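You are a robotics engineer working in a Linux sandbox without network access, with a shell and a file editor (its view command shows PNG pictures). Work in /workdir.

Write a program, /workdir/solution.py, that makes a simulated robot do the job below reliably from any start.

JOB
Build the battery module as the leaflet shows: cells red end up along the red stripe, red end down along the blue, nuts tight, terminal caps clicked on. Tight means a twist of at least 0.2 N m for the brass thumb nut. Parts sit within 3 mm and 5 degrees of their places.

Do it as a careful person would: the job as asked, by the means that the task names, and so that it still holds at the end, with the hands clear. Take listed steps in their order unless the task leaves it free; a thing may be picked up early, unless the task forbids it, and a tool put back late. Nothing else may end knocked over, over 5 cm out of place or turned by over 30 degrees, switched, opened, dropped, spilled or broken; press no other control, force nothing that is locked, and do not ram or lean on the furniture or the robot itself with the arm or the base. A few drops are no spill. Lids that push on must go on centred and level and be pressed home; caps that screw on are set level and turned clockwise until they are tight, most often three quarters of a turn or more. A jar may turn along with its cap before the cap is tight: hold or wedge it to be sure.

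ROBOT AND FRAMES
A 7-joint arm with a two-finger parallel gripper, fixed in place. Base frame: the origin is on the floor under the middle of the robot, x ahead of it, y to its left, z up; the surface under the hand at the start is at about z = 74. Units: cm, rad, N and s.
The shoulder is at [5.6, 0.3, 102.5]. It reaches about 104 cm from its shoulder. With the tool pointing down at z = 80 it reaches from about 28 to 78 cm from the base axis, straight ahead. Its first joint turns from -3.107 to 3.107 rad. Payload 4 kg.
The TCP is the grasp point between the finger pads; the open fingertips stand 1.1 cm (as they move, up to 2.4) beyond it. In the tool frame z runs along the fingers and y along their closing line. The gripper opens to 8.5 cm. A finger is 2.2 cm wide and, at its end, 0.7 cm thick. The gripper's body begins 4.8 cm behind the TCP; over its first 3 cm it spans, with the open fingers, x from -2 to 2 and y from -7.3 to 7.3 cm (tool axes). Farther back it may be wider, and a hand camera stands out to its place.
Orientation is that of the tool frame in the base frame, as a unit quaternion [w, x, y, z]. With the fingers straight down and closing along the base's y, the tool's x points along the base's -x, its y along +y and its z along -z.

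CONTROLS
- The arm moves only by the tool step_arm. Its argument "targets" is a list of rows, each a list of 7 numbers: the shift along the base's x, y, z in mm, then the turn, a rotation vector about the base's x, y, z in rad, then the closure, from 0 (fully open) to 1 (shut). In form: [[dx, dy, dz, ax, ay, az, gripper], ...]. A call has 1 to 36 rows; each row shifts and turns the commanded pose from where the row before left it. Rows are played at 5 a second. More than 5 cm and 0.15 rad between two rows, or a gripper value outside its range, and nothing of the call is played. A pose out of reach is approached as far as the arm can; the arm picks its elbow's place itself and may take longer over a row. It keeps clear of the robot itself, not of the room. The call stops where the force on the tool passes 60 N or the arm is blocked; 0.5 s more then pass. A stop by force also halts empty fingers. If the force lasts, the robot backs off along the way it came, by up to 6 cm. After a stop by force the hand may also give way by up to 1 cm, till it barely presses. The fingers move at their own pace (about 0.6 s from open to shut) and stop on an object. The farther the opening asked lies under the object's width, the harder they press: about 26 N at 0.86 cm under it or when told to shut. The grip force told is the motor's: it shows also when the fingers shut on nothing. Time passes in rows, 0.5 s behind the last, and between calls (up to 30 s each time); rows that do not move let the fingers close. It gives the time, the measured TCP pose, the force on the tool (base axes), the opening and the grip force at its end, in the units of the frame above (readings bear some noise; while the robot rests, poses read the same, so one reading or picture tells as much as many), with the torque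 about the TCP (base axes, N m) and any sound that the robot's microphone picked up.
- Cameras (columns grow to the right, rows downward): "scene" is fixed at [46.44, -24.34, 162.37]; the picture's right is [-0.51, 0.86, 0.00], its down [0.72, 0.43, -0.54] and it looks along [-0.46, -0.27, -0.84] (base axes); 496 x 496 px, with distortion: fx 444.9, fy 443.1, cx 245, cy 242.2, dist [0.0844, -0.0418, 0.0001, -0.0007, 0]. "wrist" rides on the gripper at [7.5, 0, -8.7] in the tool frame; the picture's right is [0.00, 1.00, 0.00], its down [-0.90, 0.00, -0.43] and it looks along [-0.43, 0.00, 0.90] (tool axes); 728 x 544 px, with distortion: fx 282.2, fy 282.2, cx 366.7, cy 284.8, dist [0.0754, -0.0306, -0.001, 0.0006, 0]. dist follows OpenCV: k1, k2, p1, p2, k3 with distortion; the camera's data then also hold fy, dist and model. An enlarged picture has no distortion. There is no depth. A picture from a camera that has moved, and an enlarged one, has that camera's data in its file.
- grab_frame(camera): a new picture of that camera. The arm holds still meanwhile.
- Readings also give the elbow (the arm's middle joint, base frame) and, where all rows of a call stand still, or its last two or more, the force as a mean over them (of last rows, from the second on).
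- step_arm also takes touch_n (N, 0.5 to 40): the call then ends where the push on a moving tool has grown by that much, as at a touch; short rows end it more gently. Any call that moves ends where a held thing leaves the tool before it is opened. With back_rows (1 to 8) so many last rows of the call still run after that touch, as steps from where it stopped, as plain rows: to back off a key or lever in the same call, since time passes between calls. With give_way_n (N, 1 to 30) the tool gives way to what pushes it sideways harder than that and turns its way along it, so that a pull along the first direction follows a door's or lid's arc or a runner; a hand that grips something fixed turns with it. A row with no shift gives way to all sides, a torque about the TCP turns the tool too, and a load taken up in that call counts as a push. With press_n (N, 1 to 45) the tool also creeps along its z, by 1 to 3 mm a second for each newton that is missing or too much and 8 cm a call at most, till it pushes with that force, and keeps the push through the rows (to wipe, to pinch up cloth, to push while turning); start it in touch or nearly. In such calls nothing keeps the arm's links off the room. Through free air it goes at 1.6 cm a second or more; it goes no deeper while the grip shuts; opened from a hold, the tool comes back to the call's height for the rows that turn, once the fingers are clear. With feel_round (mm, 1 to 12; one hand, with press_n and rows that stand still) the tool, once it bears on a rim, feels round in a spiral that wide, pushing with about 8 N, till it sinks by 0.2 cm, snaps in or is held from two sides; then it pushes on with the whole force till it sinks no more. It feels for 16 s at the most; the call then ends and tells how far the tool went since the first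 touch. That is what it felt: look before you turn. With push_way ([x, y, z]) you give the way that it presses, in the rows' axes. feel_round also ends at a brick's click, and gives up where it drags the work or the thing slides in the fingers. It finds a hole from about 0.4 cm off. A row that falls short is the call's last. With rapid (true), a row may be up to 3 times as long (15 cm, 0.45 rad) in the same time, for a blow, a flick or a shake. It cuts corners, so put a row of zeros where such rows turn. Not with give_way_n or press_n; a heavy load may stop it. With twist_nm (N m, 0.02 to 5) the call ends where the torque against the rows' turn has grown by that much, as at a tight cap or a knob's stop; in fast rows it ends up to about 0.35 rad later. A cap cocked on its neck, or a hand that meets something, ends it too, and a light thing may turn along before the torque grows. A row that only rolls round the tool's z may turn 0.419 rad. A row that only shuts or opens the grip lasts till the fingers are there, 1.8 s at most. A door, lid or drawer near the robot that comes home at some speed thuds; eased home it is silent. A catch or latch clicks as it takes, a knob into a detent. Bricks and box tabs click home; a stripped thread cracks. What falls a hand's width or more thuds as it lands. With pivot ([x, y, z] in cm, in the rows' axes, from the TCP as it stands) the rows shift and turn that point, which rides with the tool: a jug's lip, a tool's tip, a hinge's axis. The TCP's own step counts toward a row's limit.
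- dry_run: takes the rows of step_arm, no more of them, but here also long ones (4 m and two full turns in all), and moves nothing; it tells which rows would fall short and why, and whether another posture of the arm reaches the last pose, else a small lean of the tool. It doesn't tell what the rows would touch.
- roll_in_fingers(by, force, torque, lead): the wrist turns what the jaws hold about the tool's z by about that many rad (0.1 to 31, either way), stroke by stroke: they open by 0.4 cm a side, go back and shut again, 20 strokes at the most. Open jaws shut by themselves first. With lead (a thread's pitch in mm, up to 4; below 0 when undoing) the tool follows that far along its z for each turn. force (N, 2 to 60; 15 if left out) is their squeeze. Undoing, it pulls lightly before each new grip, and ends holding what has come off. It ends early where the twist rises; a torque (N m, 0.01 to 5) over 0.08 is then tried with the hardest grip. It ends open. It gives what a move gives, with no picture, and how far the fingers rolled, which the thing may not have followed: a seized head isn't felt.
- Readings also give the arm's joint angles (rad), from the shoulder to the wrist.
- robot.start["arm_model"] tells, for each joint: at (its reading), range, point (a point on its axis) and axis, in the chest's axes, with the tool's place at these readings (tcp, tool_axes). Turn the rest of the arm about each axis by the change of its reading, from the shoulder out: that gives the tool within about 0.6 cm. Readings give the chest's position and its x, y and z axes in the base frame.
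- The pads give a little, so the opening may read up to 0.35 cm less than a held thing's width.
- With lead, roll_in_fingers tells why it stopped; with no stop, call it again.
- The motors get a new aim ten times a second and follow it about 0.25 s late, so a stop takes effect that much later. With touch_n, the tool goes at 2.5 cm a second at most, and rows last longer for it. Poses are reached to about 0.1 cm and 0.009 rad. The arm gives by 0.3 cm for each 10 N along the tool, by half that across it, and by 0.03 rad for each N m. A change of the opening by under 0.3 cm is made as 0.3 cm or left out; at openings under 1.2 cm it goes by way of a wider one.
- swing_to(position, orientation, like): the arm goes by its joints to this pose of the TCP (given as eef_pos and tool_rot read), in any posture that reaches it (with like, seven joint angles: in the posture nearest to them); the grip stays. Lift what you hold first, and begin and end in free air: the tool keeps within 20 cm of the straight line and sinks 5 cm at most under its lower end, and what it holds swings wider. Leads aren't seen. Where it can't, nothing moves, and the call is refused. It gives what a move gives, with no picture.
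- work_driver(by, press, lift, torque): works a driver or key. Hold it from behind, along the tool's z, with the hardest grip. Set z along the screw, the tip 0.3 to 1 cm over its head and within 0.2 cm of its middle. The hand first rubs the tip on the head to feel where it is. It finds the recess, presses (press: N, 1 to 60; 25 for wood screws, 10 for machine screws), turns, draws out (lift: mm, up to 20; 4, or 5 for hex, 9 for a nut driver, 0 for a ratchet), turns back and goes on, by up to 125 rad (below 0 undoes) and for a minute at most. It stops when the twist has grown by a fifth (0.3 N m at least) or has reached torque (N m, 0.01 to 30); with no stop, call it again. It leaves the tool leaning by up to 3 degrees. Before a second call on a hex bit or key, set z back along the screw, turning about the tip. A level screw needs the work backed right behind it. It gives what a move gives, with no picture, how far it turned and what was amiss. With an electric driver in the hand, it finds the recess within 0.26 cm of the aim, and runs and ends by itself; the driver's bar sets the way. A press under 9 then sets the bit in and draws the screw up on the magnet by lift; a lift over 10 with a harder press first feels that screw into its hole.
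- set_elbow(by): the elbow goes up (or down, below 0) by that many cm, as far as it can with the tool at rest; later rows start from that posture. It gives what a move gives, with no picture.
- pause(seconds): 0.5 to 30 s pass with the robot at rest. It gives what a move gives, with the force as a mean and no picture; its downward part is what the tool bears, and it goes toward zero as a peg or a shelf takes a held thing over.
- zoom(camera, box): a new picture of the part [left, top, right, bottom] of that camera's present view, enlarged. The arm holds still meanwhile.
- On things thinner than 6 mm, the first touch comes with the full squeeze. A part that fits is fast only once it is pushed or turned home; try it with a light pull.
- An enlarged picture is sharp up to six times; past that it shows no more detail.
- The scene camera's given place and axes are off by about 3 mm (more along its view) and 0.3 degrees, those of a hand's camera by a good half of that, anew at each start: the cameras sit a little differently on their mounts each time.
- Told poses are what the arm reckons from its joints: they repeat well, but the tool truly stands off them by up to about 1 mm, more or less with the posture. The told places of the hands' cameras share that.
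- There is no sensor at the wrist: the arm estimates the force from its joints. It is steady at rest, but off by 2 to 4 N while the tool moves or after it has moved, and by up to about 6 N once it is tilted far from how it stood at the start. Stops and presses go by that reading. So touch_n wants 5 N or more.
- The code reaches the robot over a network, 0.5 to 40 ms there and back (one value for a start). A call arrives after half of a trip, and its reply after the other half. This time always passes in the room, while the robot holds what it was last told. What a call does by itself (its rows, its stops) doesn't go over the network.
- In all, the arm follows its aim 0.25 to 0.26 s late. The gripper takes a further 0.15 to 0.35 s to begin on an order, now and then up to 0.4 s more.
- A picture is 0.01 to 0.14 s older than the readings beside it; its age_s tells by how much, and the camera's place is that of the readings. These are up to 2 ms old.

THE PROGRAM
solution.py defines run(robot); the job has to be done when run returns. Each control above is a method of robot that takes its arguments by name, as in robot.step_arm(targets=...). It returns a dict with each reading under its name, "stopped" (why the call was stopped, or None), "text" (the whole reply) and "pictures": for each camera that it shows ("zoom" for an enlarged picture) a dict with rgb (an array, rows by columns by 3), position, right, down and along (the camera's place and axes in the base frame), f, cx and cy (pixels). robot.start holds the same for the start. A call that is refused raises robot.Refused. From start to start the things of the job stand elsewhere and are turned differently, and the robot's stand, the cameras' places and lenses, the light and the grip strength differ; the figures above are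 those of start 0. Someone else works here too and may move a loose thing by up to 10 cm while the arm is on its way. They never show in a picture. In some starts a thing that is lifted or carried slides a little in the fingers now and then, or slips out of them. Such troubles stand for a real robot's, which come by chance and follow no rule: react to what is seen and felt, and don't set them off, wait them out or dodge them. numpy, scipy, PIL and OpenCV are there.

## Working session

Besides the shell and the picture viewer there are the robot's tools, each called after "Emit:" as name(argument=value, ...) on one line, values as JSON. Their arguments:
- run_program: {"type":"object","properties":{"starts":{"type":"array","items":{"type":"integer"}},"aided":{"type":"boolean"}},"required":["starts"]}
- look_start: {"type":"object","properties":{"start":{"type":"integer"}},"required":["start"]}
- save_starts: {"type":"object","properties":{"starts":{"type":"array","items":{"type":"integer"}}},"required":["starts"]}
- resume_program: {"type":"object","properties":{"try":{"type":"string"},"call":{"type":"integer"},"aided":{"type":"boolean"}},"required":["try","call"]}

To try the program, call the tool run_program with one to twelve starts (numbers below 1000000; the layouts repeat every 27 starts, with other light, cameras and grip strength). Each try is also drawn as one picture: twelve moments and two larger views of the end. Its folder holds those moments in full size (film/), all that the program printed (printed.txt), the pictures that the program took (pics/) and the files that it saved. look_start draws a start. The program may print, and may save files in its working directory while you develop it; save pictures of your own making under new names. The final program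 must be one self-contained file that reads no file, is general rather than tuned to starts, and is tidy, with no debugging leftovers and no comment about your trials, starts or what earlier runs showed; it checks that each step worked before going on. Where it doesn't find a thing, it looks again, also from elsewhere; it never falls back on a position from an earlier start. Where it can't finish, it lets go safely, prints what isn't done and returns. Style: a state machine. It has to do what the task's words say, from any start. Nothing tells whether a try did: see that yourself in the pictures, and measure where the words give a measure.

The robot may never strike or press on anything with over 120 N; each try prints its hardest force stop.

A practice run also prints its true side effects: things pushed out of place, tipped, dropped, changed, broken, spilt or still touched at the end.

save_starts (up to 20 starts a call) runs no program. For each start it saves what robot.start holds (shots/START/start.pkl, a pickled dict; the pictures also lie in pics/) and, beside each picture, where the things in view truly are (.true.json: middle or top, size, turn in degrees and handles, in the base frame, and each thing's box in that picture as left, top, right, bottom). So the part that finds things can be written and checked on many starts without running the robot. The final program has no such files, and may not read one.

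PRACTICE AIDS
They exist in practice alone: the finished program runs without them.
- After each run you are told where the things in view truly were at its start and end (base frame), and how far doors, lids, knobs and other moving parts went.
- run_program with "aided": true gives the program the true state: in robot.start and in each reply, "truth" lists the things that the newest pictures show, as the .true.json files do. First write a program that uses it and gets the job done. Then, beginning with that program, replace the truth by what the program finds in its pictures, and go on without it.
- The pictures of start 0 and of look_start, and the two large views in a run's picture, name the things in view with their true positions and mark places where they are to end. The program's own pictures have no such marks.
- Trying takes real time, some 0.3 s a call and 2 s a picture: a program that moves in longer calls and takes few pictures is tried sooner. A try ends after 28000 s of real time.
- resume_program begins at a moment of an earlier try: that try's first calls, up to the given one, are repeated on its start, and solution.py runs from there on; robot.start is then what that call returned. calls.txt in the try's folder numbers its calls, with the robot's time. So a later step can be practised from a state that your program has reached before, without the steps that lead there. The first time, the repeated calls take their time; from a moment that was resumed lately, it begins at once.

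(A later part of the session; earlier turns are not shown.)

```bash
cd /workdir && cat src/60_plan*
```

```text
# ---------------------------------------------------------------- grips

@dataclass(frozen=True)
class Hold:
    """How an upright part is taken."""
    centre: tuple           # the point of the part that comes between the pads
    lowest: float           # how far down the fingertips may go, from the part's underside
    width: float
    is_round: bool
    lift: float = 3.5       # how far it has to rise straight up


HOLDS = {
    'base': Hold((0, 0, 2.6), 1.5, 6.2, False, 0.5),
    'cooler': Hold((0, 0, 1.6), 0.6, 1.6, False),
    'cell': Hold((0, 0, 5.8), 4.95, 1.8, True, 7.2),
    'frame': Hold((0, 0, 2.2), 1.25, 1.7, True),
    'bar': Hold((2.6, 0, 1.1), 0.5, 1.2, True),
    'clamp': Hold((0, 0, 0.45), 0.1, 5.4, False),
    'nut': Hold((0, 0, 0.9), 0.25, 2.6, True),
    'red cap': Hold((0, 0, 0.9), 0.25, 1.5, True),
    'black cap': Hold((0, 0, 0.9), 0.25, 1.5, True),
}


@dataclass(frozen=True)
class Handle:
    """Two opposite sides of a part that the pads can take, however it lies."""
    low: tuple              # corners of the area of contact, drawn midway between the two sides
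    high: tuple
    width: float
    across: tuple = ()      # the closing direction; without one, any at right angles to the part's z
    floor: float = -99.0    # height on the part that the fingertips have to stay above
    fall: float = 0.0       # how far they may stand beyond the side on which the part is to be set down

    def points(self, pitch):
        counts = np.maximum(np.ceil(np.subtract(self.high, self.low) / pitch), 1)
        return self.low + lattice(*((np.arange(n) + 0.5) / n for n in counts)) * np.subtract(self.high, self.low)

    def closings(self, down):
        """The closing directions that are about level when gravity points this way."""
        angles = np.arctan2(down[1], down[0]) + YAWS
        round_about = np.c_[np.cos(angles), np.sin(angles), 0 * angles]
        ways = np.outer((1, -1), self.across) if self.across else round_about
        return ways[np.abs(ways @ down) < 0.65]


HANDLES = {
    'cooler': (Handle((-4.8, 0, 0.1), (4.8, 0, 2.5), 1.6, (0, 1, 0)),
               Handle((-4.8, -0.6, 1.3), (4.8, 0.6, 1.3), 2.6, (0, 0, 1))),
    'cell': (Handle((0, 0, 0), (0, 0, CELL_LENGTH), 1.8),
             Handle((-0.3, -0.3, 3.25), (0.3, 0.3, 3.25), CELL_LENGTH, (0, 0, 1))),
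    'frame': (Handle((0, 0, 1.1), (0, 0, 3.1), 1.7, floor=1.0), Handle((-8, 0, 0), (8, 0, 0.9), 6.0, (0, 1, 0))),
    'bar': (Handle((2.6, 0, 0.4), (2.6, 0, 1.5), 1.2, floor=0.35),
            Handle((-5, 0, 0), (5, 0, 0.3), 1.55, (0, 1, 0), fall=0.4)),
    'clamp': (Handle((-8, 0, 0), (8, 0, 0.8), 5.4, (0, 1, 0)),),
    'nut': (Handle((0, 0, 0.5), (0, 0, 1.3), 2.6, fall=0.3),
            Handle((-0.6, -0.6, 0.7), (0.6, 0.6, 0.7), 1.4, (0, 0, 1))),
    'red cap': (Handle((0, 0, 0), (0, 0, 1.35), 1.5, fall=0.4),),
    'black cap': (Handle((0, 0, 0), (0, 0, 1.35), 1.5, fall=0.4),),
}
YAWS = np.arange(24) * np.pi / 12
TILTS = np.radians([0, 18, -18, 35, -35, 45, -45, 55, -55])
ROUND_SIDE = None
WRIST_SKIN = (palm_solids() + wrist_solids()).skin(1.6)
WRIST_CORNERS = np.vstack((palm_solids() + wrist_solids()).hulls())


@dataclass
class Grip:
    tool: np.ndarray        # where the tool goes to take the part
    in_hand: np.ndarray     # the part's pose in the tool's frame once it is held
    centre: np.ndarray      # the point between the pads, in the part's frame
    side: np.ndarray        # the part's direction that is to point down when it is let go
    width: float
    lift: float
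    cost: float
    opening: float = 0.0
    way: np.ndarray = field(default_factory=UP.copy)    # the hand comes from this direction and leaves in it


@functools.lru_cache(maxsize=None)
def hand_skin(opening):
    return finger_solids(opening).skin(0.45), np.vstack([knuckle_solids(opening).skin(1.1), WRIST_SKIN])


def upright_grips(thing, tilts=(0, 0.1, -0.1, 0.2, -0.2, 0.33, -0.33, 0.47, 0.6)):
    """Grips from above on a standing part, leaning more or less."""
    hold = HOLDS[thing.name]
    flip = RED_END_DOWN if thing.name == 'cell' and thing.pose[2, 2] < 0 else UPRIGHT
    centre = np.array(hold.centre, float)

    def tool(yaw, tilt, roll):
        axes = pointing_down(yaw, tilt, roll)
        tip_height = hold.lowest + 1.1 * abs(np.sin(tilt)) + (hold.width / 2 + 0.3) * abs(np.sin(roll))
        beyond = (centre[2] - tip_height) / -axes[2, 2]
        return flip @ pose(centre + axes[:, 2] * (beyond - tip_depth(hold.width)), axes)

    rolls = [0] if hold.is_round else [roll for roll in np.arange(-3, 4) / 10 if abs(roll) * hold.width < 0.7]
    return [Grip(thing.pose @ tool(yaw, tilt, roll), inverse(tool(yaw, tilt, 0)), carry(flip, centre), -flip[:3, 2],
                 hold.width, hold.lift, 4 * abs(tilt) + 0.3 * (tilt < 0) + 12 * abs(roll))
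            for tilt in tilts for roll in rolls for yaw in (YAWS if hold.is_round else (0, np.pi))]


def attitudes(name, upright=True):
    """Groups of the sides with which a part can be set down: first the right one, then one new grip from it, then two.

    A flat part that lies upside down is leant on its end, to fall the right way.
    """
    if name == 'cooler':
        return [-UP], [(1, 0, 0), (-1, 0, 0)], [(0, 1, 0), (0, -1, 0), UP]
    if KINDS[name].span:
        return [-UP], [(0.966, 0, -0.259), (-0.966, 0, -0.259)], [UP]
    return ([-UP], [ROUND_SIDE], [UP])[::1 if upright else -1]


def facing(sides, direction):
    """Of these sides of a part, the one that lies nearest to a direction."""
    return max((unit(direction * (1, 1, 0) if side is ROUND_SIDE else side) for side in sides), key=direction.dot)


def fingertip_places(handle, axes, floors):
    """Places for the fingertips on a handle, drawn back behind each floor (a normal and a distance along it)."""
    tips = handle.points(1.4)
    offsets = lattice((-0.6, 0, 0.6), 0, (0.4, 1.0)) if len(tips) < 3 else [UP]
    tips = (tips[:, None] + offsets @ axes.T).reshape(-1, 3)
    for normal, limit in floors * 6:
        corner = np.abs(normal @ axes[:, :2]) @ (1.1, handle.width / 2 + 0.5)
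        back = normal - (normal @ axes[:, 1]) * axes[:, 1]
        tips -= np.outer(np.maximum(tips @ normal + corner + 0.16 - limit, 0), back / max(back @ back, 0.1))
    return tips


def pinches(thing, sides):
    """Grips on a part in any attitude with which it can be set down on one of these sides."""
    shape, down, grips = thing.kind.shape, -thing.pose[2, :3], []
    for handle in HANDLES[thing.name]:
        contact = handle.points(0.1)
        for y, tilt in itertools.product(handle.closings(down), TILTS):
            z = turn(y * tilt) @ unit(down - (down @ y) * y)
            axes, side = np.column_stack([np.cross(y, z), y, z]), facing(sides, z)
            if side @ z < 0.55 or abs(side @ y) > 0.3:
                continue
            underside = (shape.skin @ side).max()
            floors = [(side, underside + handle.fall), (-UP, -handle.floor), (down, (shape.skin @ down).max())]
            leaning = 1.5 * (angle_between(z, down) ** 2 + angle_between(z, side) ** 2) + 5 * abs(y @ down)
            for tip in fingertip_places(handle, axes, floors):
                tool = pose(tip - z * tip_depth(handle.width), axes)
                beside, _, ahead = ((contact - tip) @ axes).T
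                inside = np.minimum(1.1 - np.abs(beside), np.minimum(-ahead, 2.5 + ahead))
                touched = contact[inside > 0]
                if len(touched) < 4 or (carry(tool, WRIST_CORNERS) @ side).max() > underside - 0.4:
                    continue
                fall = max(0.0, tip @ side + 1.1 * abs(side @ axes[:, 0]) - underside)
                looseness = 0.5 / min(np.ptp(touched, axis=0).max(), 2.0) + 0.3 / inside.max()
                lever = distance(touched.mean(0), shape.solids.poses[0, :3, 3])
                grips.append(Grip(thing.pose @ tool, inverse(tool), touched.mean(0), side, handle.width,
                                  max(HOLDS[thing.name].lift, 5.0), leaning + looseness + 2 * fall + 0.12 * lever))
    return grips


# ---------------------------------------------------------------- plans

RAKE_OPENING = 6.0
RAKE_GAP = 0.5              # between the fingers and the plate as they come down behind it


@dataclass
class Plan:
    thing: Thing
    grip: Grip
    goal: np.ndarray        # where the part is to go: in the base's frame if it is mounted
    mounts: bool
    cost: float


def supposing(thing, T, test):
    """The outcome of a test with the thing imagined set down at another pose."""
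    present = thing.pose, thing.askew
    thing.pose, thing.askew = T, False
    try:
        return test()
    finally:
        thing.pose, thing.askew = present


def hand_room(tool, opening, solids, own=Solids()):
    """Least gap between the hand and the table or the solids. Its upper part wants more, also from its own load."""
    fingers, upper = (carry(tool, points) for points in hand_skin(round(opening, 1)))
    if fingers[:, 2].min() < TABLE + 0.05:
        return -1.0
    return min(solids.gap(fingers, 2.0).min(), (solids + own).gap(upper, 2.4).min() - 0.4,
               upper[:, 2].min() - TABLE - 0.2)


def crowding(room):
    return np.inf if room < 0.08 else 0.5 / (room + 0.15)


def way_out(thing, grip, others):
    """Cost and direction of the better way to an askew part and back: from above, or along the fingers."""
    options = []
    for way, penalty in ((UP, 0.0), (-grip.tool[:3, 2], 0.3)):
        shifts = np.outer((0.8, 1.6, 3.0, 5.0), way)
        room = min(hand_room(shifted(grip.tool, shift), grip.opening, others) for shift in shifts)
        clash = max(0.0, -others.gap(thing.skin + shifts[:, None]).min())
        options.append((crowding(room) + 6 * clash + penalty, way))
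    return min(options, key=lambda option: option[0])


class Planner:
    def __init__(self, world, arm):
        self.world, self.arm = world, arm
        self.shunned = []           # tool poses at which the present step has gone wrong
        self.visited = []           # places from which the camera has looked closely in this step

    def overhang(self, tool):
        return self.world.ground.overhang(carry(tool, WRIST_CORNERS))

    def effort(self, tool, rise):
        """Cost of coming down to a tool pose from so far above."""
        failures = sum(distance(T[:2, 3], tool[:2, 3]) < 1.5 and lean_between(T, tool) < 0.15 for T in self.shunned)
        return max(strain(tool), strain(shifted(tool, UP * rise))) + 0.7 * failures + self.overhang(tool)

    # ---- taking and mounting

    def usable(self, thing, grips):
        """The grips that the arm can take without touching anything else, with their costs; the likeliest first."""
        others = self.world.solids(but=[thing])
        for grip in grips:
            grip.cost += self.effort(grip.tool, grip.lift)
        for grip in sorted((grip for grip in grips if np.isfinite(grip.cost)), key=lambda grip: grip.cost):
            options = []
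            for play, penalty in ((1.4, 0.0), (0.7, 0.5)):
                opening = grip.width + play
                tool = shifted(grip.tool, grip.tool[:3, 2] * min(0.0, tip_depth(grip.width) - tip_depth(opening)))
                options.append((crowding(hand_room(tool, opening, others, thing.solids)) + penalty, opening))
                if options[0][0] < 0.8:
                    break
            cost, grip.opening = min(options)
            if thing.askew and np.isfinite(cost):
                detour, grip.way = way_out(thing, grip, others)
                cost += detour
            if np.isfinite(cost):
                hidden = others.crossed(carry(thing.pose, thing.kind.shape.edges[::6, :3]), carry(grip.tool, CAMERA))
                yield grip, grip.cost + cost + 2.0 * hidden.mean() ** 2

    def ease(self, thing, grips):
        """Cost of the likeliest of these grips; infinite if none can be taken."""
        return next((cost for _, cost in self.usable(thing, grips)), np.inf)

    def mount(self, thing, step):
        """The best grip and seat for mounting a part that stands the right way up, or None."""
        base = self.world.one('base')
        others = self.world.solids(but=[thing])
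        costs, best = {}, None
        for grip, cost in self.usable(thing, upright_grips(thing)):
            if best and grip.cost + 0.4 > best.cost:
                break
            cost += 0.1 * lean_between(grip.tool, self.arm.pose)
            for seat in step.seats(thing):
                tool = base.pose @ seat @ inverse(grip.in_hand)
                key = np.round(tool, 2).tobytes()
                if key not in costs:
                    costs[key] = (self.effort(tool, SAFE_HEIGHT - 0.7 - step.place[2])
                                  + step.preference(inverse(base.pose) @ tool))
                    if np.isfinite(costs[key]):
                        costs[key] += crowding(hand_room(tool, grip.width + 0.5, others))
                total = cost + costs[key]
                if np.isfinite(total) and (best is None or total < best.cost):
                    best = Plan(thing, grip, seat, True, total)
        return best

    # ---- setting down

    def free_spots(self, thing, others):
        """Places on the bare table, well within reach, with room round them; the best first."""
        ground = self.world.ground
        spots, room = ground.bare_spots(thing.solids)
        if not len(spots):
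            return
        room = np.minimum(room, others.gap(spots + 0.2 * UP, 14.0))
        merit = (np.minimum(room, thing.kind.radius + 10) + 0.3 * np.minimum(ground.margin(spots), 18)
                 - 0.1 * np.linalg.norm(spots - thing.middle, axis=1))
        reach = np.linalg.norm(spots[:, :2] - SHOULDER[:2], axis=1)
        merit[(room < min(thing.kind.radius, 4.0) + 2.5) | (reach < 36) | (reach > 64)] = -np.inf
        while np.isfinite(merit.max()):
            spot = spots[np.argmax(merit)]
            merit[np.linalg.norm(spots - spot, axis=1) < 5] = -np.inf
            yield spot

    def placings(self, thing, grip):
        """Poses in which a part that is held with this grip can be let go on the table, with their costs."""
        others, skin = self.world.solids(but=[thing]), thing.kind.shape.skin
        level = turn(shortest_turn(grip.in_hand[:3, :3] @ grip.side, UP)) @ grip.in_hand[:3, :3]
        tips = carry(inverse(grip.in_hand), hand_skin(round(grip.width, 1))[0])
        height = max((skin @ grip.side).max(), (tips @ grip.side).max() + 0.1)
        for spot in itertools.islice(self.free_spots(thing, others), 14):
            options = []
            for yaw in bearing_of(spot) + YAWS:
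                axes = pointing_down(yaw) @ level
                part = pose(spot + UP * height - axes @ skin.mean(0) * (1, 1, 0), axes)
                tool = part @ inverse(grip.in_hand)
                if self.overhang(tool) < 1:
                    options.append((self.effort(tool, 8) + 0.15 * lean_between(tool, grip.tool), tool, part))
            clear = ((part, effort) for effort, tool, part in sorted(options, key=lambda option: option[0])
                     if effort < 3 and others.gap(carry(part, skin)).min() > 1.5
                     and hand_room(tool, grip.width + 1.0, others) > 0.3)
            yield from itertools.islice(clear, 0, 12, 3)

    def relocate(self, thing, grips, follow_up):
        """A plan that takes a part with one of these grips and sets it down elsewhere, or None.

        follow_up gives the cost of going on with the part from the place that it is imagined at.
        """
        options = [(grip, cost + 0.1 * lean_between(grip.tool, self.arm.pose))
                   for grip, cost in itertools.islice(self.usable(thing, grips), 12)]
        for grip, cost in sorted(options, key=lambda option: option[1])[:3]:
            plans = (Plan(thing, grip, goal, False, cost + effort + 5 + supposing(thing, goal, follow_up))
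                     for goal, effort in itertools.islice(self.placings(thing, grip), 16))
            plans = list(itertools.islice((plan for plan in plans if np.isfinite(plan.cost)), 5))
            if plans:
                return min(plans, key=lambda plan: plan.cost)
        return None

    def righting(self, thing, upright, follow_up):
        """A plan that sets a part down the right way up, else as few grips away from that as it can, or None."""
        for sides in attitudes(thing.name, upright):
            plan = self.relocate(thing, pinches(thing, sides), follow_up)
            if plan:
                return plan

            def follow_up(better=sides):
                return self.ease(thing, pinches(thing, better))
        return None

    def setting_aside(self, held, grip, upright):
        """A plan that sets the held part down in the best attitude that its grip allows, or None."""
        along = grip.in_hand[2, :3]
        for side in [facing(sides, along) for sides in attitudes(held.name, upright)] + [along]:
            if side @ along > 0.5:
                for goal, effort in self.placings(held, replace(grip, side=side)):
                    return Plan(held, replace(grip, side=side), goal, False, effort)
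        return None

    # ---- bringing things within reach

    def raking(self, plate):
        """Tool poses that hook the fingertips behind a far plate and draw it within reach, or None."""
        away = unit(plate.pose[:3, 1] * (1, 1, 0)) * np.sign(plate.pose[:3, 1] @ outward(plate.middle))
        rack = self.world.one('rack')
        others, obstacles = self.world.solids(but=[plate]), self.world.solids(but=[plate, rack])
        draws = []
        for draw in np.arange(1.0, 12.0):
            nearer = shifted(plate.pose, -away * draw)
            falls_off = rack and plate.pose[2, 3] > TABLE + 0.6 and (rack.middle - nearer[:3, 3]) @ away > 6
            if falls_off or obstacles.gap(carry(nearer, border(17.6, 5.4, 0.6, 0.6)[0])).min() < 0.5:
                break
            ease = supposing(plate, nearer, lambda: self.ease(plate, upright_grips(plate)))
            draws.append((max(ease, 1.2), draw if np.isfinite(ease) else -draw))
        for tilt in np.arange(0.3, 1.15, 0.05) if draws else ():
            axes = pointing_down(np.arctan2(away[1], away[0]), tilt)
            corner = plate.pose[:3, 3] + away * (2.7 + 0.65 * np.tan(tilt) + RAKE_GAP) + UP * 0.15
            hook = pose(corner - axes @ (-1.1, 0, tip_depth(RAKE_OPENING)), axes)
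            if max(strain(hook), strain(shifted(hook, UP * 4))) < 0.6 and hand_room(hook, RAKE_OPENING, others) > 0.1:
                return hook, shifted(hook, -away * (abs(min(draws)[1]) + RAKE_GAP))
        return None

    def site_ok(self, T):
        """Whether all steps can be done on a base that stands there."""
        posts = carry(T, [(POST_X, 0, 0), (-POST_X, 0, 0)])
        sockets = carry(T, [(x, y, 0) for x, y in SOCKETS])
        if max(map(reach_of, posts)) > 69.6 or max(map(reach_of, sockets)) > 68.4 or reach_of(T[:3, 3]) < 40:
            return False
        swept = np.vstack([circle(*post[:2], TABLE + 19.5, 10.7, 24) for post in posts])
        return all(leaflet.solids.gap(swept).min() > 1.0 for leaflet in self.world.all('leaflet'))

    def new_site(self, base):
        """Grip, goal and height for sliding or carrying the base to where it can be worked on, or None."""
        others, away = self.world.surroundings(base), outward(base.middle)
        rim, floor = border(19.6, 10.0, (0.15, 1.2), 0.6)[0], lattice(spread(8, 17), spread(4, 9), 0.2)

        def free(goal):
            return (self.site_ok(shifted(goal, 0.6 * outward(goal[:3, 3])))
                    and self.world.ground.margin(carry(goal, rim)).min() > 5
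                    and others.gap(carry(goal, rim)).min() > 1.6 and others.gap(carry(goal, floor)).min() > 0.5)

        moves = sorted(itertools.product(np.arange(-12, 40, 1.5), np.arange(-36, 37, 1.5), np.arange(-8, 9) * 0.2),
                       key=lambda move: np.hypot(move[0], move[1]) + 9 * abs(move[2]))
        goals = (shifted(base.pose @ at(yaw=spin), aside * np.cross(UP, away) - inward * away)
                 for inward, aside, spin in moves)
        goals = list(itertools.islice(filter(free, goals), 60))
        grips = [grip for grip, _ in self.usable(base, upright_grips(base, tilts=(0, 0.1, -0.1, 0.2, 0.3)))]
        for height, goal, grip in itertools.product((0.0, 3.8, 7.6), goals, grips[:4]):
            way = [shifted(T, UP * height) for T in line(base.pose, goal, 1.0)]
            if (all(np.isfinite(strain(T @ inverse(grip.in_hand), STRETCH + 1)) for T in way)
                    and others.gap(np.vstack([carry(T, rim) for T in way]), 1.0).min() > 0.5):
                return grip, goal, height
        return None

    # ---- moving and looking

    def vantage(self, points, but=()):
        """The tool pose from which the camera sees these points best, and otherwise than before."""
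        middle, blockers, solids = points.mean(0), self.world.solids(but), self.world.solids()
        back = 7.0 + 1.2 * np.linalg.norm(points - middle, axis=1).max()
        options = []
        for yaw, tilt, more in itertools.product(bearing_of(middle) + YAWS[::2], (-0.2, 0.25, 0.6, 0.9), (0, 5, 12)):
            axes = pointing_down(yaw, tilt)
            tool = within_reach(pose(middle - axes @ (3, 0, back + more), axes))
            sight = middle - carry(tool, CAMERA)
            alike = sum(max(0.0, 1 - angle_between(sight, middle - eye)) for eye in self.visited
                        if distance(middle, eye) < 2 * np.linalg.norm(sight))
            options.append((self.effort(tool, 0) + 0.06 * np.linalg.norm(sight) + 1.5 * alike + 0.4 * abs(tilt - 0.4)
                            + 3 * max(0.0, angle_between(sight, axes @ (-0.3, 0, 1)) - 0.3)
                            + 0.1 * lean_between(tool, self.arm.pose)
                            + 3 * blockers.crossed(points, middle - sight).mean(), tool))
        for cost, tool in sorted(options, key=lambda option: option[0]):
            if np.isfinite(cost) and hand_room(tool, FULL_OPENING, solids) > 1.5:
                self.visited.append(carry(tool, CAMERA))
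                return tool
        raise Setback('there is no place to look from')

    def way(self, start, goal, opening, load):
        """Poses that lead from start to goal above the things on the table; load is held, in the tool's frame."""
        others = self.world.solids(but=[self.world.held])
        points = np.vstack([*hand_skin(round(opening, 1)), load])[::2]

        def room(poses):
            return others.gap(np.vstack([carry(T, points) for T in poses]), 1.5).min()

        def raised(T, height, inward):
            T = shifted(T, UP * max(0.0, TABLE + height - carry(T, points)[:, 2].min()))
            return within_reach(shifted(T, -inward * outward(T[:3, 3])))

        wanted = min(0.8, room([start]), room([goal])) - 0.1
        short = distance(start[:3, 3], goal[:3, 3]) < 6 and lean_between(start, goal) < 0.45
        detours = [(0, 0)] * int(short) + [(8.3, 0), (SAFE_HEIGHT, 0), (SAFE_HEIGHT, 8), (15, 8), (15, 16), (28, 20)]
        options = []
        for height, inward in detours:
            corners = [start, raised(start, height, 0), raised(start, height, inward),
                       raised(goal, height, inward), raised(goal, height, 0), goal]
            legs = [sweep(a, b) for a, b in zip(corners, corners[1:]) if np.abs(a - b).max() > 1e-3]
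            poses = sum(legs, []) or [goal]
            options.append((room([T for a, b in zip([start] + poses, poses) for T in line(a, b, 1.5)]), poses))
            if options[-1][0] >= wanted:
                return poses
        return max(options, key=lambda option: option[0])[1]
```

```bash
cd /workdir && sed -n 1,340p src/70_job*
```

```text
# ---------------------------------------------------------------- the leaflet's steps

@dataclass(frozen=True)
class Step:
    label: str
    name: str
    place: tuple            # of the middle of the part's underside, in the base's frame
    entry: float            # how far above its seat the part first meets the module
    yaw: float = 0.0
    red_up: bool = True
    copper: bool = False
    tightens: bool = False  # the nut is on its post already
    onward: float = 0.0     # the way along the base's x in which the row of cells grows

    def seats(self, thing):
        """The poses, in the base's frame, in which the part is rightly seated."""
        span = thing.kind.span
        yaws = YAWS if not span else [self.yaw] if self.name == 'bar' else [0, np.pi]
        return [at(*self.place, yaw) @ (UPRIGHT if self.red_up else RED_END_DOWN) for yaw in yaws]

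    def preference(self, tool):
        """Extra cost of a tool pose in the base's frame."""
        if self.name == 'nut':
            return np.inf if tool[2, 2] > -0.9995 else 0.5 * (1 - tool[0, 0] * np.sign(self.place[0]))
        if self.name in ('frame', 'bar'):
            return 0.6 * abs(tool[0, 0])
        return 3.0 * abs(tool[0, 1]) + 0.8 * (1 - self.onward * tool[0, 0]) if self.name == 'cell' else 0.0


def leaflet_steps(base):
    """The steps in the leaflet's order.

    Both nuts are run down before either is tightened: a lone tight nut would tip the clamp plate.
    """
    outward = np.sign(base[:2, 0] @ (base[:2, 3] - SHOULDER[:2])) or 1
    row = list(enumerate((x * outward for x in (-3.9, -1.3, 1.3, 3.9)), 1))
    return [Step('cooling plate', 'cooler', (0, 0, 3.6), 0.9),
            *(Step(f'cell {n} on the blue side', 'cell', (x, 1.8, 1.5), 2.1, red_up=False, onward=outward)
              for n, x in row),
            *(Step(f'cell {n} on the red side', 'cell', (x, -1.8, 1.5), 2.1, onward=outward) for n, x in row),
            Step('upper frame', 'frame', (0, 0, 7.0), 3.0),
            Step('copper bus bar', 'bar', (0, 1.8, 8.0), 0.2, yaw=np.pi, copper=True),
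            Step('nickel bus bar', 'bar', (0, -1.8, 8.0), 0.2),
            Step('clamp plate', 'clamp', (0, 0, 8.3), 2.3),
            Step('first nut', 'nut', (POST_X, 0, 9.1), 0.9),
            Step('second nut', 'nut', (-POST_X, 0, 9.1), 0.9),
            Step('tightening of the second nut', 'nut', (-POST_X, 0, 9.05), 0.9, tightens=True),
            Step('tightening of the first nut', 'nut', (POST_X, 0, 9.05), 0.9, tightens=True),
            Step('red cap', 'red cap', (2.6, -1.8, 9.55), 1.0),
            Step('black cap', 'black cap', (-2.6, 1.8, 9.55), 1.0)]


# ---------------------------------------------------------------- the state machine

COPPER_WARMTH = 0.35
NUT_TWIST = 0.32            # N m
LEAST_TWIST = 0.26
RUN_DOWN = 27.0             # turn that takes a nut from the start of its thread to just above the plate
PATIENCE = 200              # states that one step may take; a setback counts as ten


class Job:
    """Each state is a method that returns the next state."""

    def __init__(self, robot):
        self.robot = robot
        self.arm = Arm(robot)
        self.eye = Eye(robot, self.arm)
        self.world = World()
        self.planner = Planner(self.world, self.arm)
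        scene = View(robot.start['pictures']['scene'])
        self.world.ground.update(scene, Solids())
        self.bearing = bearing_of(scene.on_plane(scene.centre[None], TABLE)[0])
        self.reset()

    def reset(self):
        self.steps = None
        self.plan = None
        self.in_hand = None         # pose of the held part in the tool's frame
        self.site = None            # pose of the module as seen from where the hand is
        self.misses = 0             # tries at seating the held part
        self.lookouts = iter(())    # poses from which a stray part is yet to be sought
        self.patience = PATIENCE

    def run(self):
        state = self.survey
        while state:
            self.patience -= 1
            try:
                state = state() if self.patience > 0 else self.give_up()
            except (Setback, self.robot.Refused) as setback:
                print(f'Setback in {state.__name__}: {setback}')
                self.patience -= 10
                self.planner.shunned.append(self.arm.pose)
                state = self.recover

    @property
    def step(self):
        return self.steps[0]

    @property
    def base(self):
        if not self.world.one('base'):
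            raise Setback('the base is not where it was')
        return self.world.one('base')

    # ---- moving and looking

    def carry_along(self):
        if self.world.held:
            self.world.held.pose = self.arm.pose @ self.in_hand

    def load(self):
        """Points on the held part, in the tool's frame."""
        return carry(self.in_hand, self.world.held.kind.shape.skin) if self.world.held else np.zeros((0, 3))

    def travel(self, goal):
        opening = max(self.arm.opening, FULL_OPENING * (1 - self.arm.closure))
        self.arm.follow(self.planner.way(self.arm.aim, goal, opening, self.load()))
        self.carry_along()

    def rise(self, height=SAFE_HEIGHT):
        """Goes straight up until the fingers and their load are at this height above the table."""
        arm = self.arm
        lowest = carry(arm.aim, np.vstack([*finger_solids(arm.opening).hulls(), self.load()]))[:, 2].min()
        if lowest < TABLE + height:
            arm.follow([within_reach(T) for T in line(arm.aim, shifted(arm.aim, UP * (TABLE + height - lowest)))])
        self.carry_along()

    def withdraw(self, height=SAFE_HEIGHT):
        """Takes the empty hand up, opens it and looks down."""
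        self.rise(height)
        if self.arm.wound:
            self.arm.unwind()
        self.arm.grip(FULL_OPENING)
        return self.look()

    def look(self):
        view = self.eye.wide()
        self.world.update(view)
        return view

    def look_from(self, tool):
        self.arm.ask_opening(FULL_OPENING)
        self.travel(tool)
        return self.look()

    def look_from_above(self, tool):
        """Takes a picture from above a tool pose, unless the hand is there already. Tells whether it did."""
        above = within_reach(shifted(tool, UP * max(5.0, TABLE + 10.8 - tool[2, 3])))
        while hand_room(above, FULL_OPENING, self.world.solids()) < 0.7 and above[2, 3] < TABLE + 25:
            above = within_reach(shifted(above, UP))
        if distance(above[:3, 3], self.arm.pose[:3, 3]) < 2.5 and lean_between(above, self.arm.pose) < 0.4:
            return False
        self.look_from(above)
        return True

    def overviews(self):
        """Poses from which the table is seen, the likeliest first."""
        for reach, tilt, height, turns in ((44, 0.45, 34, (-0.33, 0.33)), (32, 0.2, 30, (0.3, -0.3)),
                                           (58, 0.4, 28, (-0.4, 0, 0.4)), (44, 0.4, 34, (0.8, -0.8, -1.3, 1.3))):
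            for bearing in np.clip(self.bearing + np.array(turns), -3.0, 3.0):
                tool = pose(polar(reach, bearing, TABLE + height), pointing_down(bearing, tilt))
                if self.planner.overhang(tool) < 5:
                    yield tool

    def search(self, found, most=None):
        """Looks from one place after another until found() holds."""
        for tool in itertools.islice(self.overviews(), most):
            if found():
                break
            self.look_from(tool)
        return found()

    def locate_module(self, view):
        """Measures the module from where the hand is: the arm's reckoning is a little off in each posture."""
        fit = fit_edges(view, self.world.shape_of(self.base), self.base.pose,
                        np.array([0.08, 0.08, 0.04, 0.001, 0.001, 0.005]), self.world.surroundings(self.base))
        self.site = fit.pose if fit.support > 0.45 else self.base.pose

    # ---- getting ready

    def survey(self):
        self.arm.grip(FULL_OPENING)
        self.arm.swing(pose(polar(44, self.bearing - 0.33, TABLE + 34), pointing_down(self.bearing - 0.33, 0.45)))
        self.search(lambda: not any(self.world.missing(name) for name in KINDS), most=4)
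        if not self.search(lambda: self.world.one('base')):
            raise Setback('the base was not found')
        self.bearing = bearing_of(self.base.middle)
        return self.choose

    def move_base(self):
        """Draws the base to where the hand can stand upright over all of it."""
        base, arm = self.base, self.arm
        site = self.planner.new_site(base)
        if site is None:
            self.look_from(self.planner.vantage(base.skin[::20], but=[base]))
            raise Setback('there is no free place for the base')
        grip, goal, height = site
        if self.look_from_above(grip.tool):
            return self.choose
        self.reach_down(grip.tool, grip.opening, 1.5)
        self.squeeze(grip)
        try:
            way = [base.pose] + line(base.pose, goal, 0.8)
            arm.play([shifted(T, UP * height) @ inverse(grip.in_hand) for T in way])
            if height:
                arm.feel(shifted(arm.aim, -UP * (height + 0.1)), 10)
            reached = arm.pose @ grip.in_hand
            base.pose, base.sharpness = at(*reached[:2, 3], TABLE, yaw_of(reached)), 0.0
        finally:
            arm.grip(grip.opening)
        self.withdraw()
        return self.choose

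    def calibrate(self):
        """Finds how the camera truly sits, from three views of the base."""
        base, views = self.base, []
        for turned in (-1.3, 0.0, 1.3):
            yaw = bearing_of(base.middle) + turned
            self.travel(within_reach(pose(base.pose[:3, 3] + UP * 15.5, pointing_down(yaw))))
            if not self.world.confirm(self.eye.wide(), base):
                raise Setback('the base is not where it was')
            views.append(self.eye.close_up(np.vstack(base.solids.hulls())))
        for _ in range(2):
            fits = [fit_edges(view, base.kind.shape, base.pose, np.array([0.25, 0.25, 0.15, 0.004, 0.004, 0.02]),
                              self.world.surroundings(base)) for view in views]
            if min(fit.support for fit in fits) < 0.5:
                raise Setback('the base was not seen well')
            correction, T = calibrate(views, fits)
            base.pose = at(*T[:2, 3], TABLE, yaw_of(T))
        self.eye.correction = correction
        for thing in self.world.things:
            thing.sharpness = 0.0
        self.steps = leaflet_steps(base.pose)
        return self.choose

    # ---- parts that have gone astray

    def lose(self, name, *hints):
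        """Begins a search for a part that may lie anywhere and in any attitude, likeliest near the hints."""
        self.world.lose(name, hints)
        self.lookouts = self.hiding_places(hints)

    def hiding_places(self, hints):
        """Poses that look at the hints, over the whole table, and then in between the larger things."""
        for hint in hints[:1] * 2:
            yield self.planner.vantage(circle(*hint[:2, 3], TABLE + 1, 6.0, 12))
        yield from itertools.islice(self.overviews(), 2)
        shelters = [thing for name in ('base', 'tray', 'rack') for thing in self.world.all(name)]
        for thing in sorted(shelters, key=lambda thing: distance(thing.middle, (hints or [self.arm.pose])[0][:3, 3])):
            for _ in range(4):
                yield self.planner.vantage(thing.skin[::20], but=self.world.things)

    def examine(self):
        """Looks closely at a part whose attitude is in doubt."""
        doubted = self.world.unsure()[0]
        self.look_from(self.planner.vantage(doubted.skin[::len(doubted.skin) // 40], but=[doubted]))
        for thing in self.world.unsure():
            if distance(thing.middle, doubted.middle) < 3:
                self.world.pinpoint(self.eye.close_up(np.vstack(thing.solids.hulls(1.0))), thing)
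        return self.choose

    # ---- choosing a part and a grip

    def suitable(self):
        """The loose parts that could serve the present step."""
        things = self.world.all(self.step.name)
        return [thing for thing in things if thing.warmth > COPPER_WARMTH] if self.step.copper else things

    def turning(self, thing):
        """By how many quarter turns a part is off the attitude that the step needs; -1 for one that is askew."""
        return -1 if thing.askew else 1 - round(thing.pose[2, 2]) * (1 if self.step.red_up else -1)

    def plan_for(self, thing):
        """What to do next with this part: mount it, turn it, bring it nearer or take it out of the way."""
        planner, step = self.planner, self.step

        def mounting():
            plan = planner.mount(thing, step)
            return plan.cost if plan else np.inf

        if thing not in self.suitable():
            return planner.righting(thing, True, lambda: 0.0)
        if self.turning(thing) == 0:
            plan = planner.mount(thing, step) or planner.relocate(thing, upright_grips(thing), mounting)
            if plan or thing.kind.span:
                return plan
        return planner.righting(thing, step.red_up, mounting)

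    def best_plan(self):
        """The easiest plan for a part that is askew, else for one of those that need least turning."""
        things = sorted(self.suitable(), key=lambda thing: -self.world.solids(but=[thing]).gap(thing.middle + UP, 8.0))
        for turning in (-1, 0, 1, 2):
            plans = (self.plan_for(thing) for thing in things if self.turning(thing) == turning)
            plans = list(itertools.islice(filter(None, plans), 1 if turning else 3))
            if plans:
                return min(plans, key=lambda plan: plan.cost)
        return None

    def choose(self):
        world = self.world
        if self.steps == []:
            return self.finish
        if not self.search(lambda: world.one('base')):
            raise Setback('the base was not found')
        if self.steps is None:
            return self.calibrate if self.planner.site_ok(self.base.pose) else self.move_base
        if self.mounted_part():
            return self.tighten if self.step.tightens else self.verify
        if world.unsure():
            return self.examine
        lookout = next(self.lookouts, None) if any(map(world.missing, world.astray)) else None
        if lookout is not None:
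            self.look_from(lookout)
            return self.choose
        if not self.search(self.suitable):
            self.lose(self.step.name)
            raise Setback(f'the part for the {self.step.label} was not found')
        return self.choose if world.unsure() else self.choose_grip

    def choose_grip(self):
        self.plan = self.best_plan()
        if self.plan:
            return self.approach
        return self.rake if self.step.name == 'clamp' and not self.world.one('clamp').askew else self.make_room

    def make_room(self):
        """Plans to take away the nearest part that may be in the way."""
        wanted = self.suitable()
        gaps = {other: min(other.solids.gap(thing.skin).min() for thing in wanted)
                for other in self.world.things if other.name in HANDLES and other not in wanted}
        blockers = [other for other in sorted(gaps, key=gaps.get) if gaps[other] < 3.5 or other.askew]
        self.plan = next(filter(None, map(self.plan_for, blockers)), None)
        if self.plan:
            return self.approach
        wanted[0].sure = False
        raise Setback(f'no grip was found for the {self.step.label}')
```

```bash
cd /workdir && sed -n 340,700p src/70_job*
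```

```text
        raise Setback(f'no grip was found for the {self.step.label}')

    def rake(self):
        """Draws the clamp plate along its rest until it is within reach."""
        plate, arm = self.world.one('clamp'), self.arm
        raking = self.planner.raking(plate)
        if raking is None:
            return self.make_room
        hook, end = raking
        if self.look_from_above(hook):
            return self.choose
        self.reach_down(hook, RAKE_OPENING)
        arm.feel(end, 15)
        way = (arm.pose[:3, 3] - hook[:3, 3]) * (1, 1, 0)
        plate.pose, plate.sharpness = shifted(plate.pose, way - RAKE_GAP * unit(way)), 0.0
        arm.go(shifted(arm.aim, -RAKE_GAP * unit(way)))
        self.withdraw(8.5)
        return self.choose

    # ---- taking a part

    def reach_down(self, tool, opening, clear=4.5, way=UP):
        """Lowers the open fingers to a pose, the last stretch by touch."""
        arm = self.arm
        arm.ask_opening(opening)
        entry = shifted(tool, way * min(clear, arm.aim[2, 3] - tool[2, 3]))
        above = within_reach(shifted(entry, UP * (arm.aim[2, 3] - entry[2, 3])))
        arm.follow([above] * 2 + line(above, entry))
        if arm.feel(tool, 9) and (arm.pose[:3, 3] - tool[:3, 3]) @ way > 0.25:
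            raise Setback('the fingers met something on the way down')

    def centre_on(self, thing, grip):
        """Makes sure that the part is between the open fingers, and evens them out."""
        arm, before = self.arm, thing.pose
        fit = self.world.measure(self.eye.wide(), thing, 0.25, self.world.solids(but=[thing]), either_way=False)
        if fit.share < 0.25:
            return
        if fit.support < 0.4:
            raise Setback('the part is not between the fingers')
        thing.pose = fit.pose
        centred = shifted(grip.tool, (carry(thing.pose, grip.centre) - carry(before, grip.centre)) * (1, 1, 0))
        if distance(arm.pose[:3, 3], centred[:3, 3]) > (0.05 if thing.name == 'nut' else 0.1):
            arm.go(centred, 0.05)

    def squeeze(self, grip):
        arm = self.arm
        arm.grip(grip.width - 1.0)
        if not grip.width - 0.45 < arm.opening < grip.width + 0.2:
            opening = arm.opening
            arm.grip(grip.opening)
            raise Setback(f'the fingers closed to {opening} cm, not on the part')

    def approach(self):
        """Looks at the part from where the hand is to come down, and plans anew until that place holds good."""
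        planned, grip = self.plan.thing, self.plan.grip
        if not self.look_from_above(shifted(grip.tool, 4.5 * (grip.way - UP))):
            return self.take
        thing = min(self.world.all(planned.name), key=lambda thing: distance(thing.middle, planned.middle), default=None)
        if thing is None or distance(thing.middle, planned.middle) > 3 or not thing.sure:
            return self.choose
        self.plan = self.plan_for(thing)
        return self.approach if self.plan else self.choose

    def lift(self, thing, grip):
        """Lifts the gripped part. One that is askew may be caught under something, and is lifted by touch."""
        arm = self.arm
        off_centre = carry(inverse(arm.pose) @ thing.pose, grip.centre) - carry(grip.in_hand, grip.centre)
        self.in_hand, self.misses = shifted(grip.in_hand, off_centre * (1, 0, 1)), 0
        self.world.drop([thing])
        self.world.held = thing
        if not thing.askew:
            arm.go(shifted(arm.aim, UP * grip.lift), pace=1.5)
        elif arm.feel(shifted(arm.aim, grip.way * grip.lift), 14):
            self.world.things.append(self.let_go(grip.opening - grip.width))
            raise Setback('the part is caught')

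    def take(self):
        thing, grip, arm = self.plan.thing, self.plan.grip, self.arm
        try:
            self.reach_down(grip.tool, grip.opening, min(grip.lift + 1.0, 4.5), grip.way)
            self.centre_on(thing, grip)
            self.squeeze(grip)
            self.lift(thing, grip)
        except Setback:
            if not self.world.held:
                thing.sure = False
                self.lose(thing.name, thing.pose)
            arm.play(line(arm.aim, shifted(arm.aim, grip.way * 4.5)))
            raise
        return self.bring if self.plan.mounts else self.set_down

    def measure_held(self, view):
        """Measures how the part sits in the fingers: as before, slid or turned. Tells whether it was seen."""
        held, tool, grip = self.world.held, self.arm.pose, self.plan.grip
        self.carry_along()
        ahead = unit(np.cross(tool[:3, 1], -UP))
        axes = np.column_stack([ahead, tool[:3, 1], np.cross(ahead, tool[:3, 1])])
        pivot, blockers = carry(held.pose, grip.centre), self.world.solids(but=[held])
        spin = float(HOLDS[held.name].is_round and held.kind.span > 0)
        lean = 0.02 if held.kind.radius > 2 or held.name == 'cell' else 0.002

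        def fitted(slide, pitch, *sigma):
            start = shifted(nudged(held.pose, (0, 0, 0, 0, pitch, 0), pivot, axes)[0], slide)
            return fit_edges(view, held.kind.shape, start, np.array(sigma), blockers, pivot=pivot + slide, axes=axes)

        fit = fitted(0, 0, 0.012, 0.04, 0.3, lean / 2, lean, 0.004 + 0.03 * spin)
        slides = [(0, 0), (0.9 * axes[:, 2], 0), (-0.9 * tool[:3, :3] @ grip.tool[2, :3], 0)]
        for slide, pitch in slides + [(0, pitch) for pitch in (0.3, -0.3, 0.6, -0.6, 0.9, -0.9)]:
            loose = fitted(slide, pitch, 0.3, 0.05, 0.4, 2 * lean, 0.12, 0.004 + 0.1 * spin)
            fit = loose if loose.support > max(0.42, fit.support) + (0.08 if lean > 0.01 else 0.15) else fit
            if fit.support > 0.55:
                break
        if fit.support < 0.4:
            return False
        held.pose, self.in_hand = fit.pose, inverse(tool) @ fit.pose
        return True

    def let_go(self, play):
        self.arm.grip(self.plan.grip.width + play)
        held, self.world.held = self.world.held, None
        return held

    def set_down(self):
        """Puts the held part down on the table, by touch."""
        goal, arm, held = self.plan.goal, self.arm, self.world.held
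        self.travel(within_reach(shifted(goal, UP * 4.5) @ inverse(self.in_hand)))
        view = self.eye.wide()
        seen = self.measure_held(view)
        self.world.update(view)
        others, tool = self.world.solids(but=[held]), goal @ inverse(self.in_hand)
        if others.gap(carry(goal, held.kind.shape.skin)).min() < 0.5:
            raise Setback('the free place is taken')
        if not np.isfinite(strain(tool, STRETCH + 0.5)) or hand_room(shifted(tool, UP / 2), arm.opening, others) < 0:
            raise Setback('the part has turned in the fingers')
        if not arm.feel(shifted(tool, UP * 0.9), 9):
            arm.feel(shifted(tool, -UP * 0.2), 6, pace=0.2)
        as_planned = seen and arm.pose[2, 3] < tool[2, 3] + 0.5
        self.world.things.append(self.let_go(1.0))
        held.pose, held.sharpness = shifted(goal, UP * (TABLE - carry(goal, held.kind.shape.skin)[:, 2].min())), 0.0
        held.askew = all(abs(rest[2, 2] - goal[2, 2]) > 0.02 for rest in held.kind.rests)
        held.sure = as_planned and not held.askew
        if not held.sure:
            self.lose(held.name, held.pose)
        self.withdraw(8.5)
        return self.choose

    # ---- mounting it

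    def over_seat(self, rise=0.0, aside=0.0):
        """The tool pose that holds the part so far above and beside its seat."""
        return self.site @ at(y=aside, z=rise) @ self.plan.goal @ inverse(self.in_hand)

    def height_left(self):
        return self.arm.pose[2, 3] - self.over_seat()[2, 3]

    def check_grip(self, view):
        """Makes sure that the part can still be seated as it sits in the fingers."""
        if not self.measure_held(view):
            raise Setback('the part was not seen in the fingers')
        tool, held = self.over_seat(), self.world.held
        room = hand_room(tool, self.plan.grip.width + 0.5, self.world.solids(but=[held]))
        askew = held.name == 'nut' and (np.hypot(*self.in_hand[:2, 3]) > 0.16 or tool[2, 2] > -0.9994)
        if askew or room < -0.05 or not np.isfinite(strain(tool, STRETCH + 0.7)):
            raise Setback('the part has shifted in the fingers')

    def bring(self):
        """Carries the part over the module and looks at both."""
        self.site = self.base.pose
        self.travel(within_reach(self.over_seat(max(SAFE_HEIGHT - 0.7 - self.step.place[2], self.step.entry + 1.2))))
        view = self.eye.wide()
        self.check_grip(view)
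        self.world.update(view)
        moved = distance(self.site[:3, 3], self.base.pose[:3, 3]) > 1.0
        self.site = self.base.pose
        return self.bring if moved else self.align

    def align(self):
        """Brings the part to just above its seat, by pictures that show both."""
        step, arm, held = self.step, self.arm, self.world.held
        rise = step.entry + 0.55
        aside = 0.2 * np.sign(step.place[1]) if step.name == 'cell' else 0.0
        arm.go(within_reach(self.over_seat(max(rise, self.height_left()), aside)), 0.07)
        if arm.feel(self.over_seat(rise, aside), 9):
            raise Setback('the part met something above its seat')
        for _ in range(4):
            self.carry_along()
            target = carry(self.site, circle(*step.place[:2], step.place[2] + step.entry, 3.0, 8))
            view = self.eye.close_up(np.vstack(held.solids.hulls(0.6) + [target]))
            self.check_grip(view)
            self.locate_module(view)
            corners = carry(self.in_hand, np.vstack(held.kind.shape.solids.hulls()))
            miss = carry(self.over_seat(rise, aside), corners) - carry(arm.pose, corners)
            if np.linalg.norm(miss[:, :2], axis=1).max() < 0.15:
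                arm.go(self.over_seat(rise), 0.04)
                return self.screw if step.name == 'nut' else self.insert
            arm.go(self.over_seat(rise, aside), 0.05)
        raise Setback('the part could not be lined up')

    def insert(self):
        """Lowers the part into its seat, feeling round for it after a miss. A cap is pressed until it snaps on."""
        arm, is_cap = self.arm, 'cap' in self.step.name
        force = 26 + 4 * self.misses if is_cap else 10 + 3 * self.misses
        arm.feel(self.over_seat(-0.03 * force), force, pace=0.2)
        if self.misses and self.height_left() > self.step.entry - 0.4 and not is_cap:
            arm.feel_round(10)
        if self.height_left() < 0.25 and (not is_cap or arm.snapped):
            return self.release
        self.misses += 1
        arm.go(self.over_seat(self.step.entry + 0.55))
        if self.misses > 2:
            raise Setback('the part does not go in')
        return self.align

    def screw(self):
        """Sets the nut on its post and runs it down to just above the clamp plate."""
        arm, turned = self.arm, 0.0
        arm.feel(self.over_seat(0.35), 6, pace=0.1)
        if self.height_left() > 0.75:
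            raise Setback('the nut does not go onto its post')
        self.world.held, nut = None, self.world.held
        while turned < RUN_DOWN - 1:
            turned += arm.roll(RUN_DOWN - turned)
            if arm.reading['stopped']:
                break
        self.world.held = nut
        return self.release

    def release(self):
        part = self.let_go(1.2 if self.step.name == 'nut' else 0.55)
        part.pose = self.plan.goal
        self.world.mounted.append(part)
        return self.verify

    def mounted_part(self):
        """The part that sits at the present step's place, or None."""
        return next((part for part in self.world.mounted
                     if part.name == self.step.name and distance(part.pose[:2, 3], self.step.place[:2]) < 1), None)

    def tighten(self):
        """Turns a nut that is on its post until it is tight."""
        arm, nut = self.arm, self.mounted_part()

        def tool(site):
            tools = [grip.tool for grip in upright_grips(Thing('nut', site @ nut.pose), tilts=(0,))]
            return min(tools, key=lambda T: self.planner.effort(T, 0) + self.step.preference(inverse(site) @ T))

        self.look_from_above(tool(self.base.pose))
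        self.reach_down(shifted(tool(self.base.pose), UP * 1.8), 3.8)
        self.locate_module(self.eye.wide())
        self.reach_down(tool(self.site), 3.8)
        for _ in range(3):
            arm.roll(15, torque=NUT_TWIST)
            if arm.reading['stopped']:
                break
        short_of_it = re.search(r'at about ([\d.]+) n m', arm.text)
        if 'torque asked' not in arm.text and not (short_of_it and float(short_of_it.group(1)) >= LEAST_TWIST):
            raise Setback('the nut did not come tight')
        nut.pose = at(*self.step.place)
        return self.verify

    def in_place(self, view, part, least_support):
        """Whether a picture shows a mounted part on its seat. A nut that is not yet tight may stand a little higher."""
        self.locate_module(view)
        seat = self.site @ part.pose
        self.world.mounted.remove(part)
        fit = fit_edges(view, part.kind.shape, seat, np.array([0.03, 0.03, 0.25, 0.01, 0.01, 0.005]), self.world.solids())
        self.world.mounted.append(part)
        proud, loose_nut = fit.pose[2, 3] - seat[2, 3], part.name == 'nut' and not self.step.tightens
        if fit.support < least_support or not -0.35 < proud < (0.6 if loose_nut else 0.35):
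            return False
        part.pose = shifted(part.pose, UP * max(proud - 0.15, 0) * loose_nut)
        return True

    def second_look(self, part):
        """An enlarged picture of a mounted part, from a new side."""
        edges = carry(self.base.pose @ part.pose, part.kind.shape.edges[::4, :3])
        self.travel(self.planner.vantage(edges))
        return self.eye.close_up(np.vstack([edges - 2.0, edges + 2.0]))

    def verify(self):
        """Checks in a picture, and in doubt in two more, that the part sits in its place."""
        step, part = self.step, self.mounted_part()
        if not (self.in_place(self.withdraw(SAFE_HEIGHT + 1.5), part, 0.4)
                or any(self.in_place(self.second_look(part), part, 0.5) for _ in range(2))):
            self.world.mounted.remove(part)
            self.lose(part.name, self.site @ part.pose)
            if step.tightens:
                self.steps.insert(0, replace(step, label='nut', tightens=False))
            raise Setback(f'the {step.label} is not in its place')
        self.steps.pop(0)
        self.patience, self.planner.shunned, self.planner.visited = PATIENCE, [], []
        return self.choose

    # ---- troubles and the end

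    def holds_part(self):
        """Whether the part is still in the fingers. If it is not, the search for it begins."""
        held, plan = self.world.held, self.plan
        if held and (self.arm.opening < plan.grip.width - 0.5 or 'left the tool' in self.arm.text):
            self.carry_along()
            self.world.held = None
            fallen = shifted(held.pose, UP * (TABLE - held.skin[:, 2].min()))
            self.lose(held.name, fallen, *([self.base.pose @ plan.goal] if plan.mounts else []))
        return self.world.held is not None

    def recover(self):
        """Gets the hand clear and looks anew. A part that is still held is set aside, to be taken afresh."""
        if not self.holds_part():
            self.withdraw()
            return self.choose if self.world.things else self.survey
        self.rise()
        plan = self.planner.setting_aside(self.world.held, replace(self.plan.grip, in_hand=self.in_hand), self.step.red_up)
        if plan is None:
            raise Setback('there is no place to set the part aside')
        self.plan = plan
        return self.set_down

    def give_up(self):
        """Lets go safely and tells what is left."""
        try:
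            if self.holds_part():
                self.recover()()
            self.rise(20)
        except (Setback, self.robot.Refused):
            self.arm.play(line(self.arm.aim, shifted(self.arm.aim, -UP * 15), 0.5), touch_n=6)
            self.arm.grip(self.arm.opening + 1.0)
            self.arm.play([shifted(self.arm.aim, UP * 12)])
        print('Not done: ' + (', '.join(step.label for step in self.steps) if self.steps else 'the whole module'))

    def finish(self):
        self.rise(20)
        print('The module is built.')


def run(robot):
    Job(robot).run()
```

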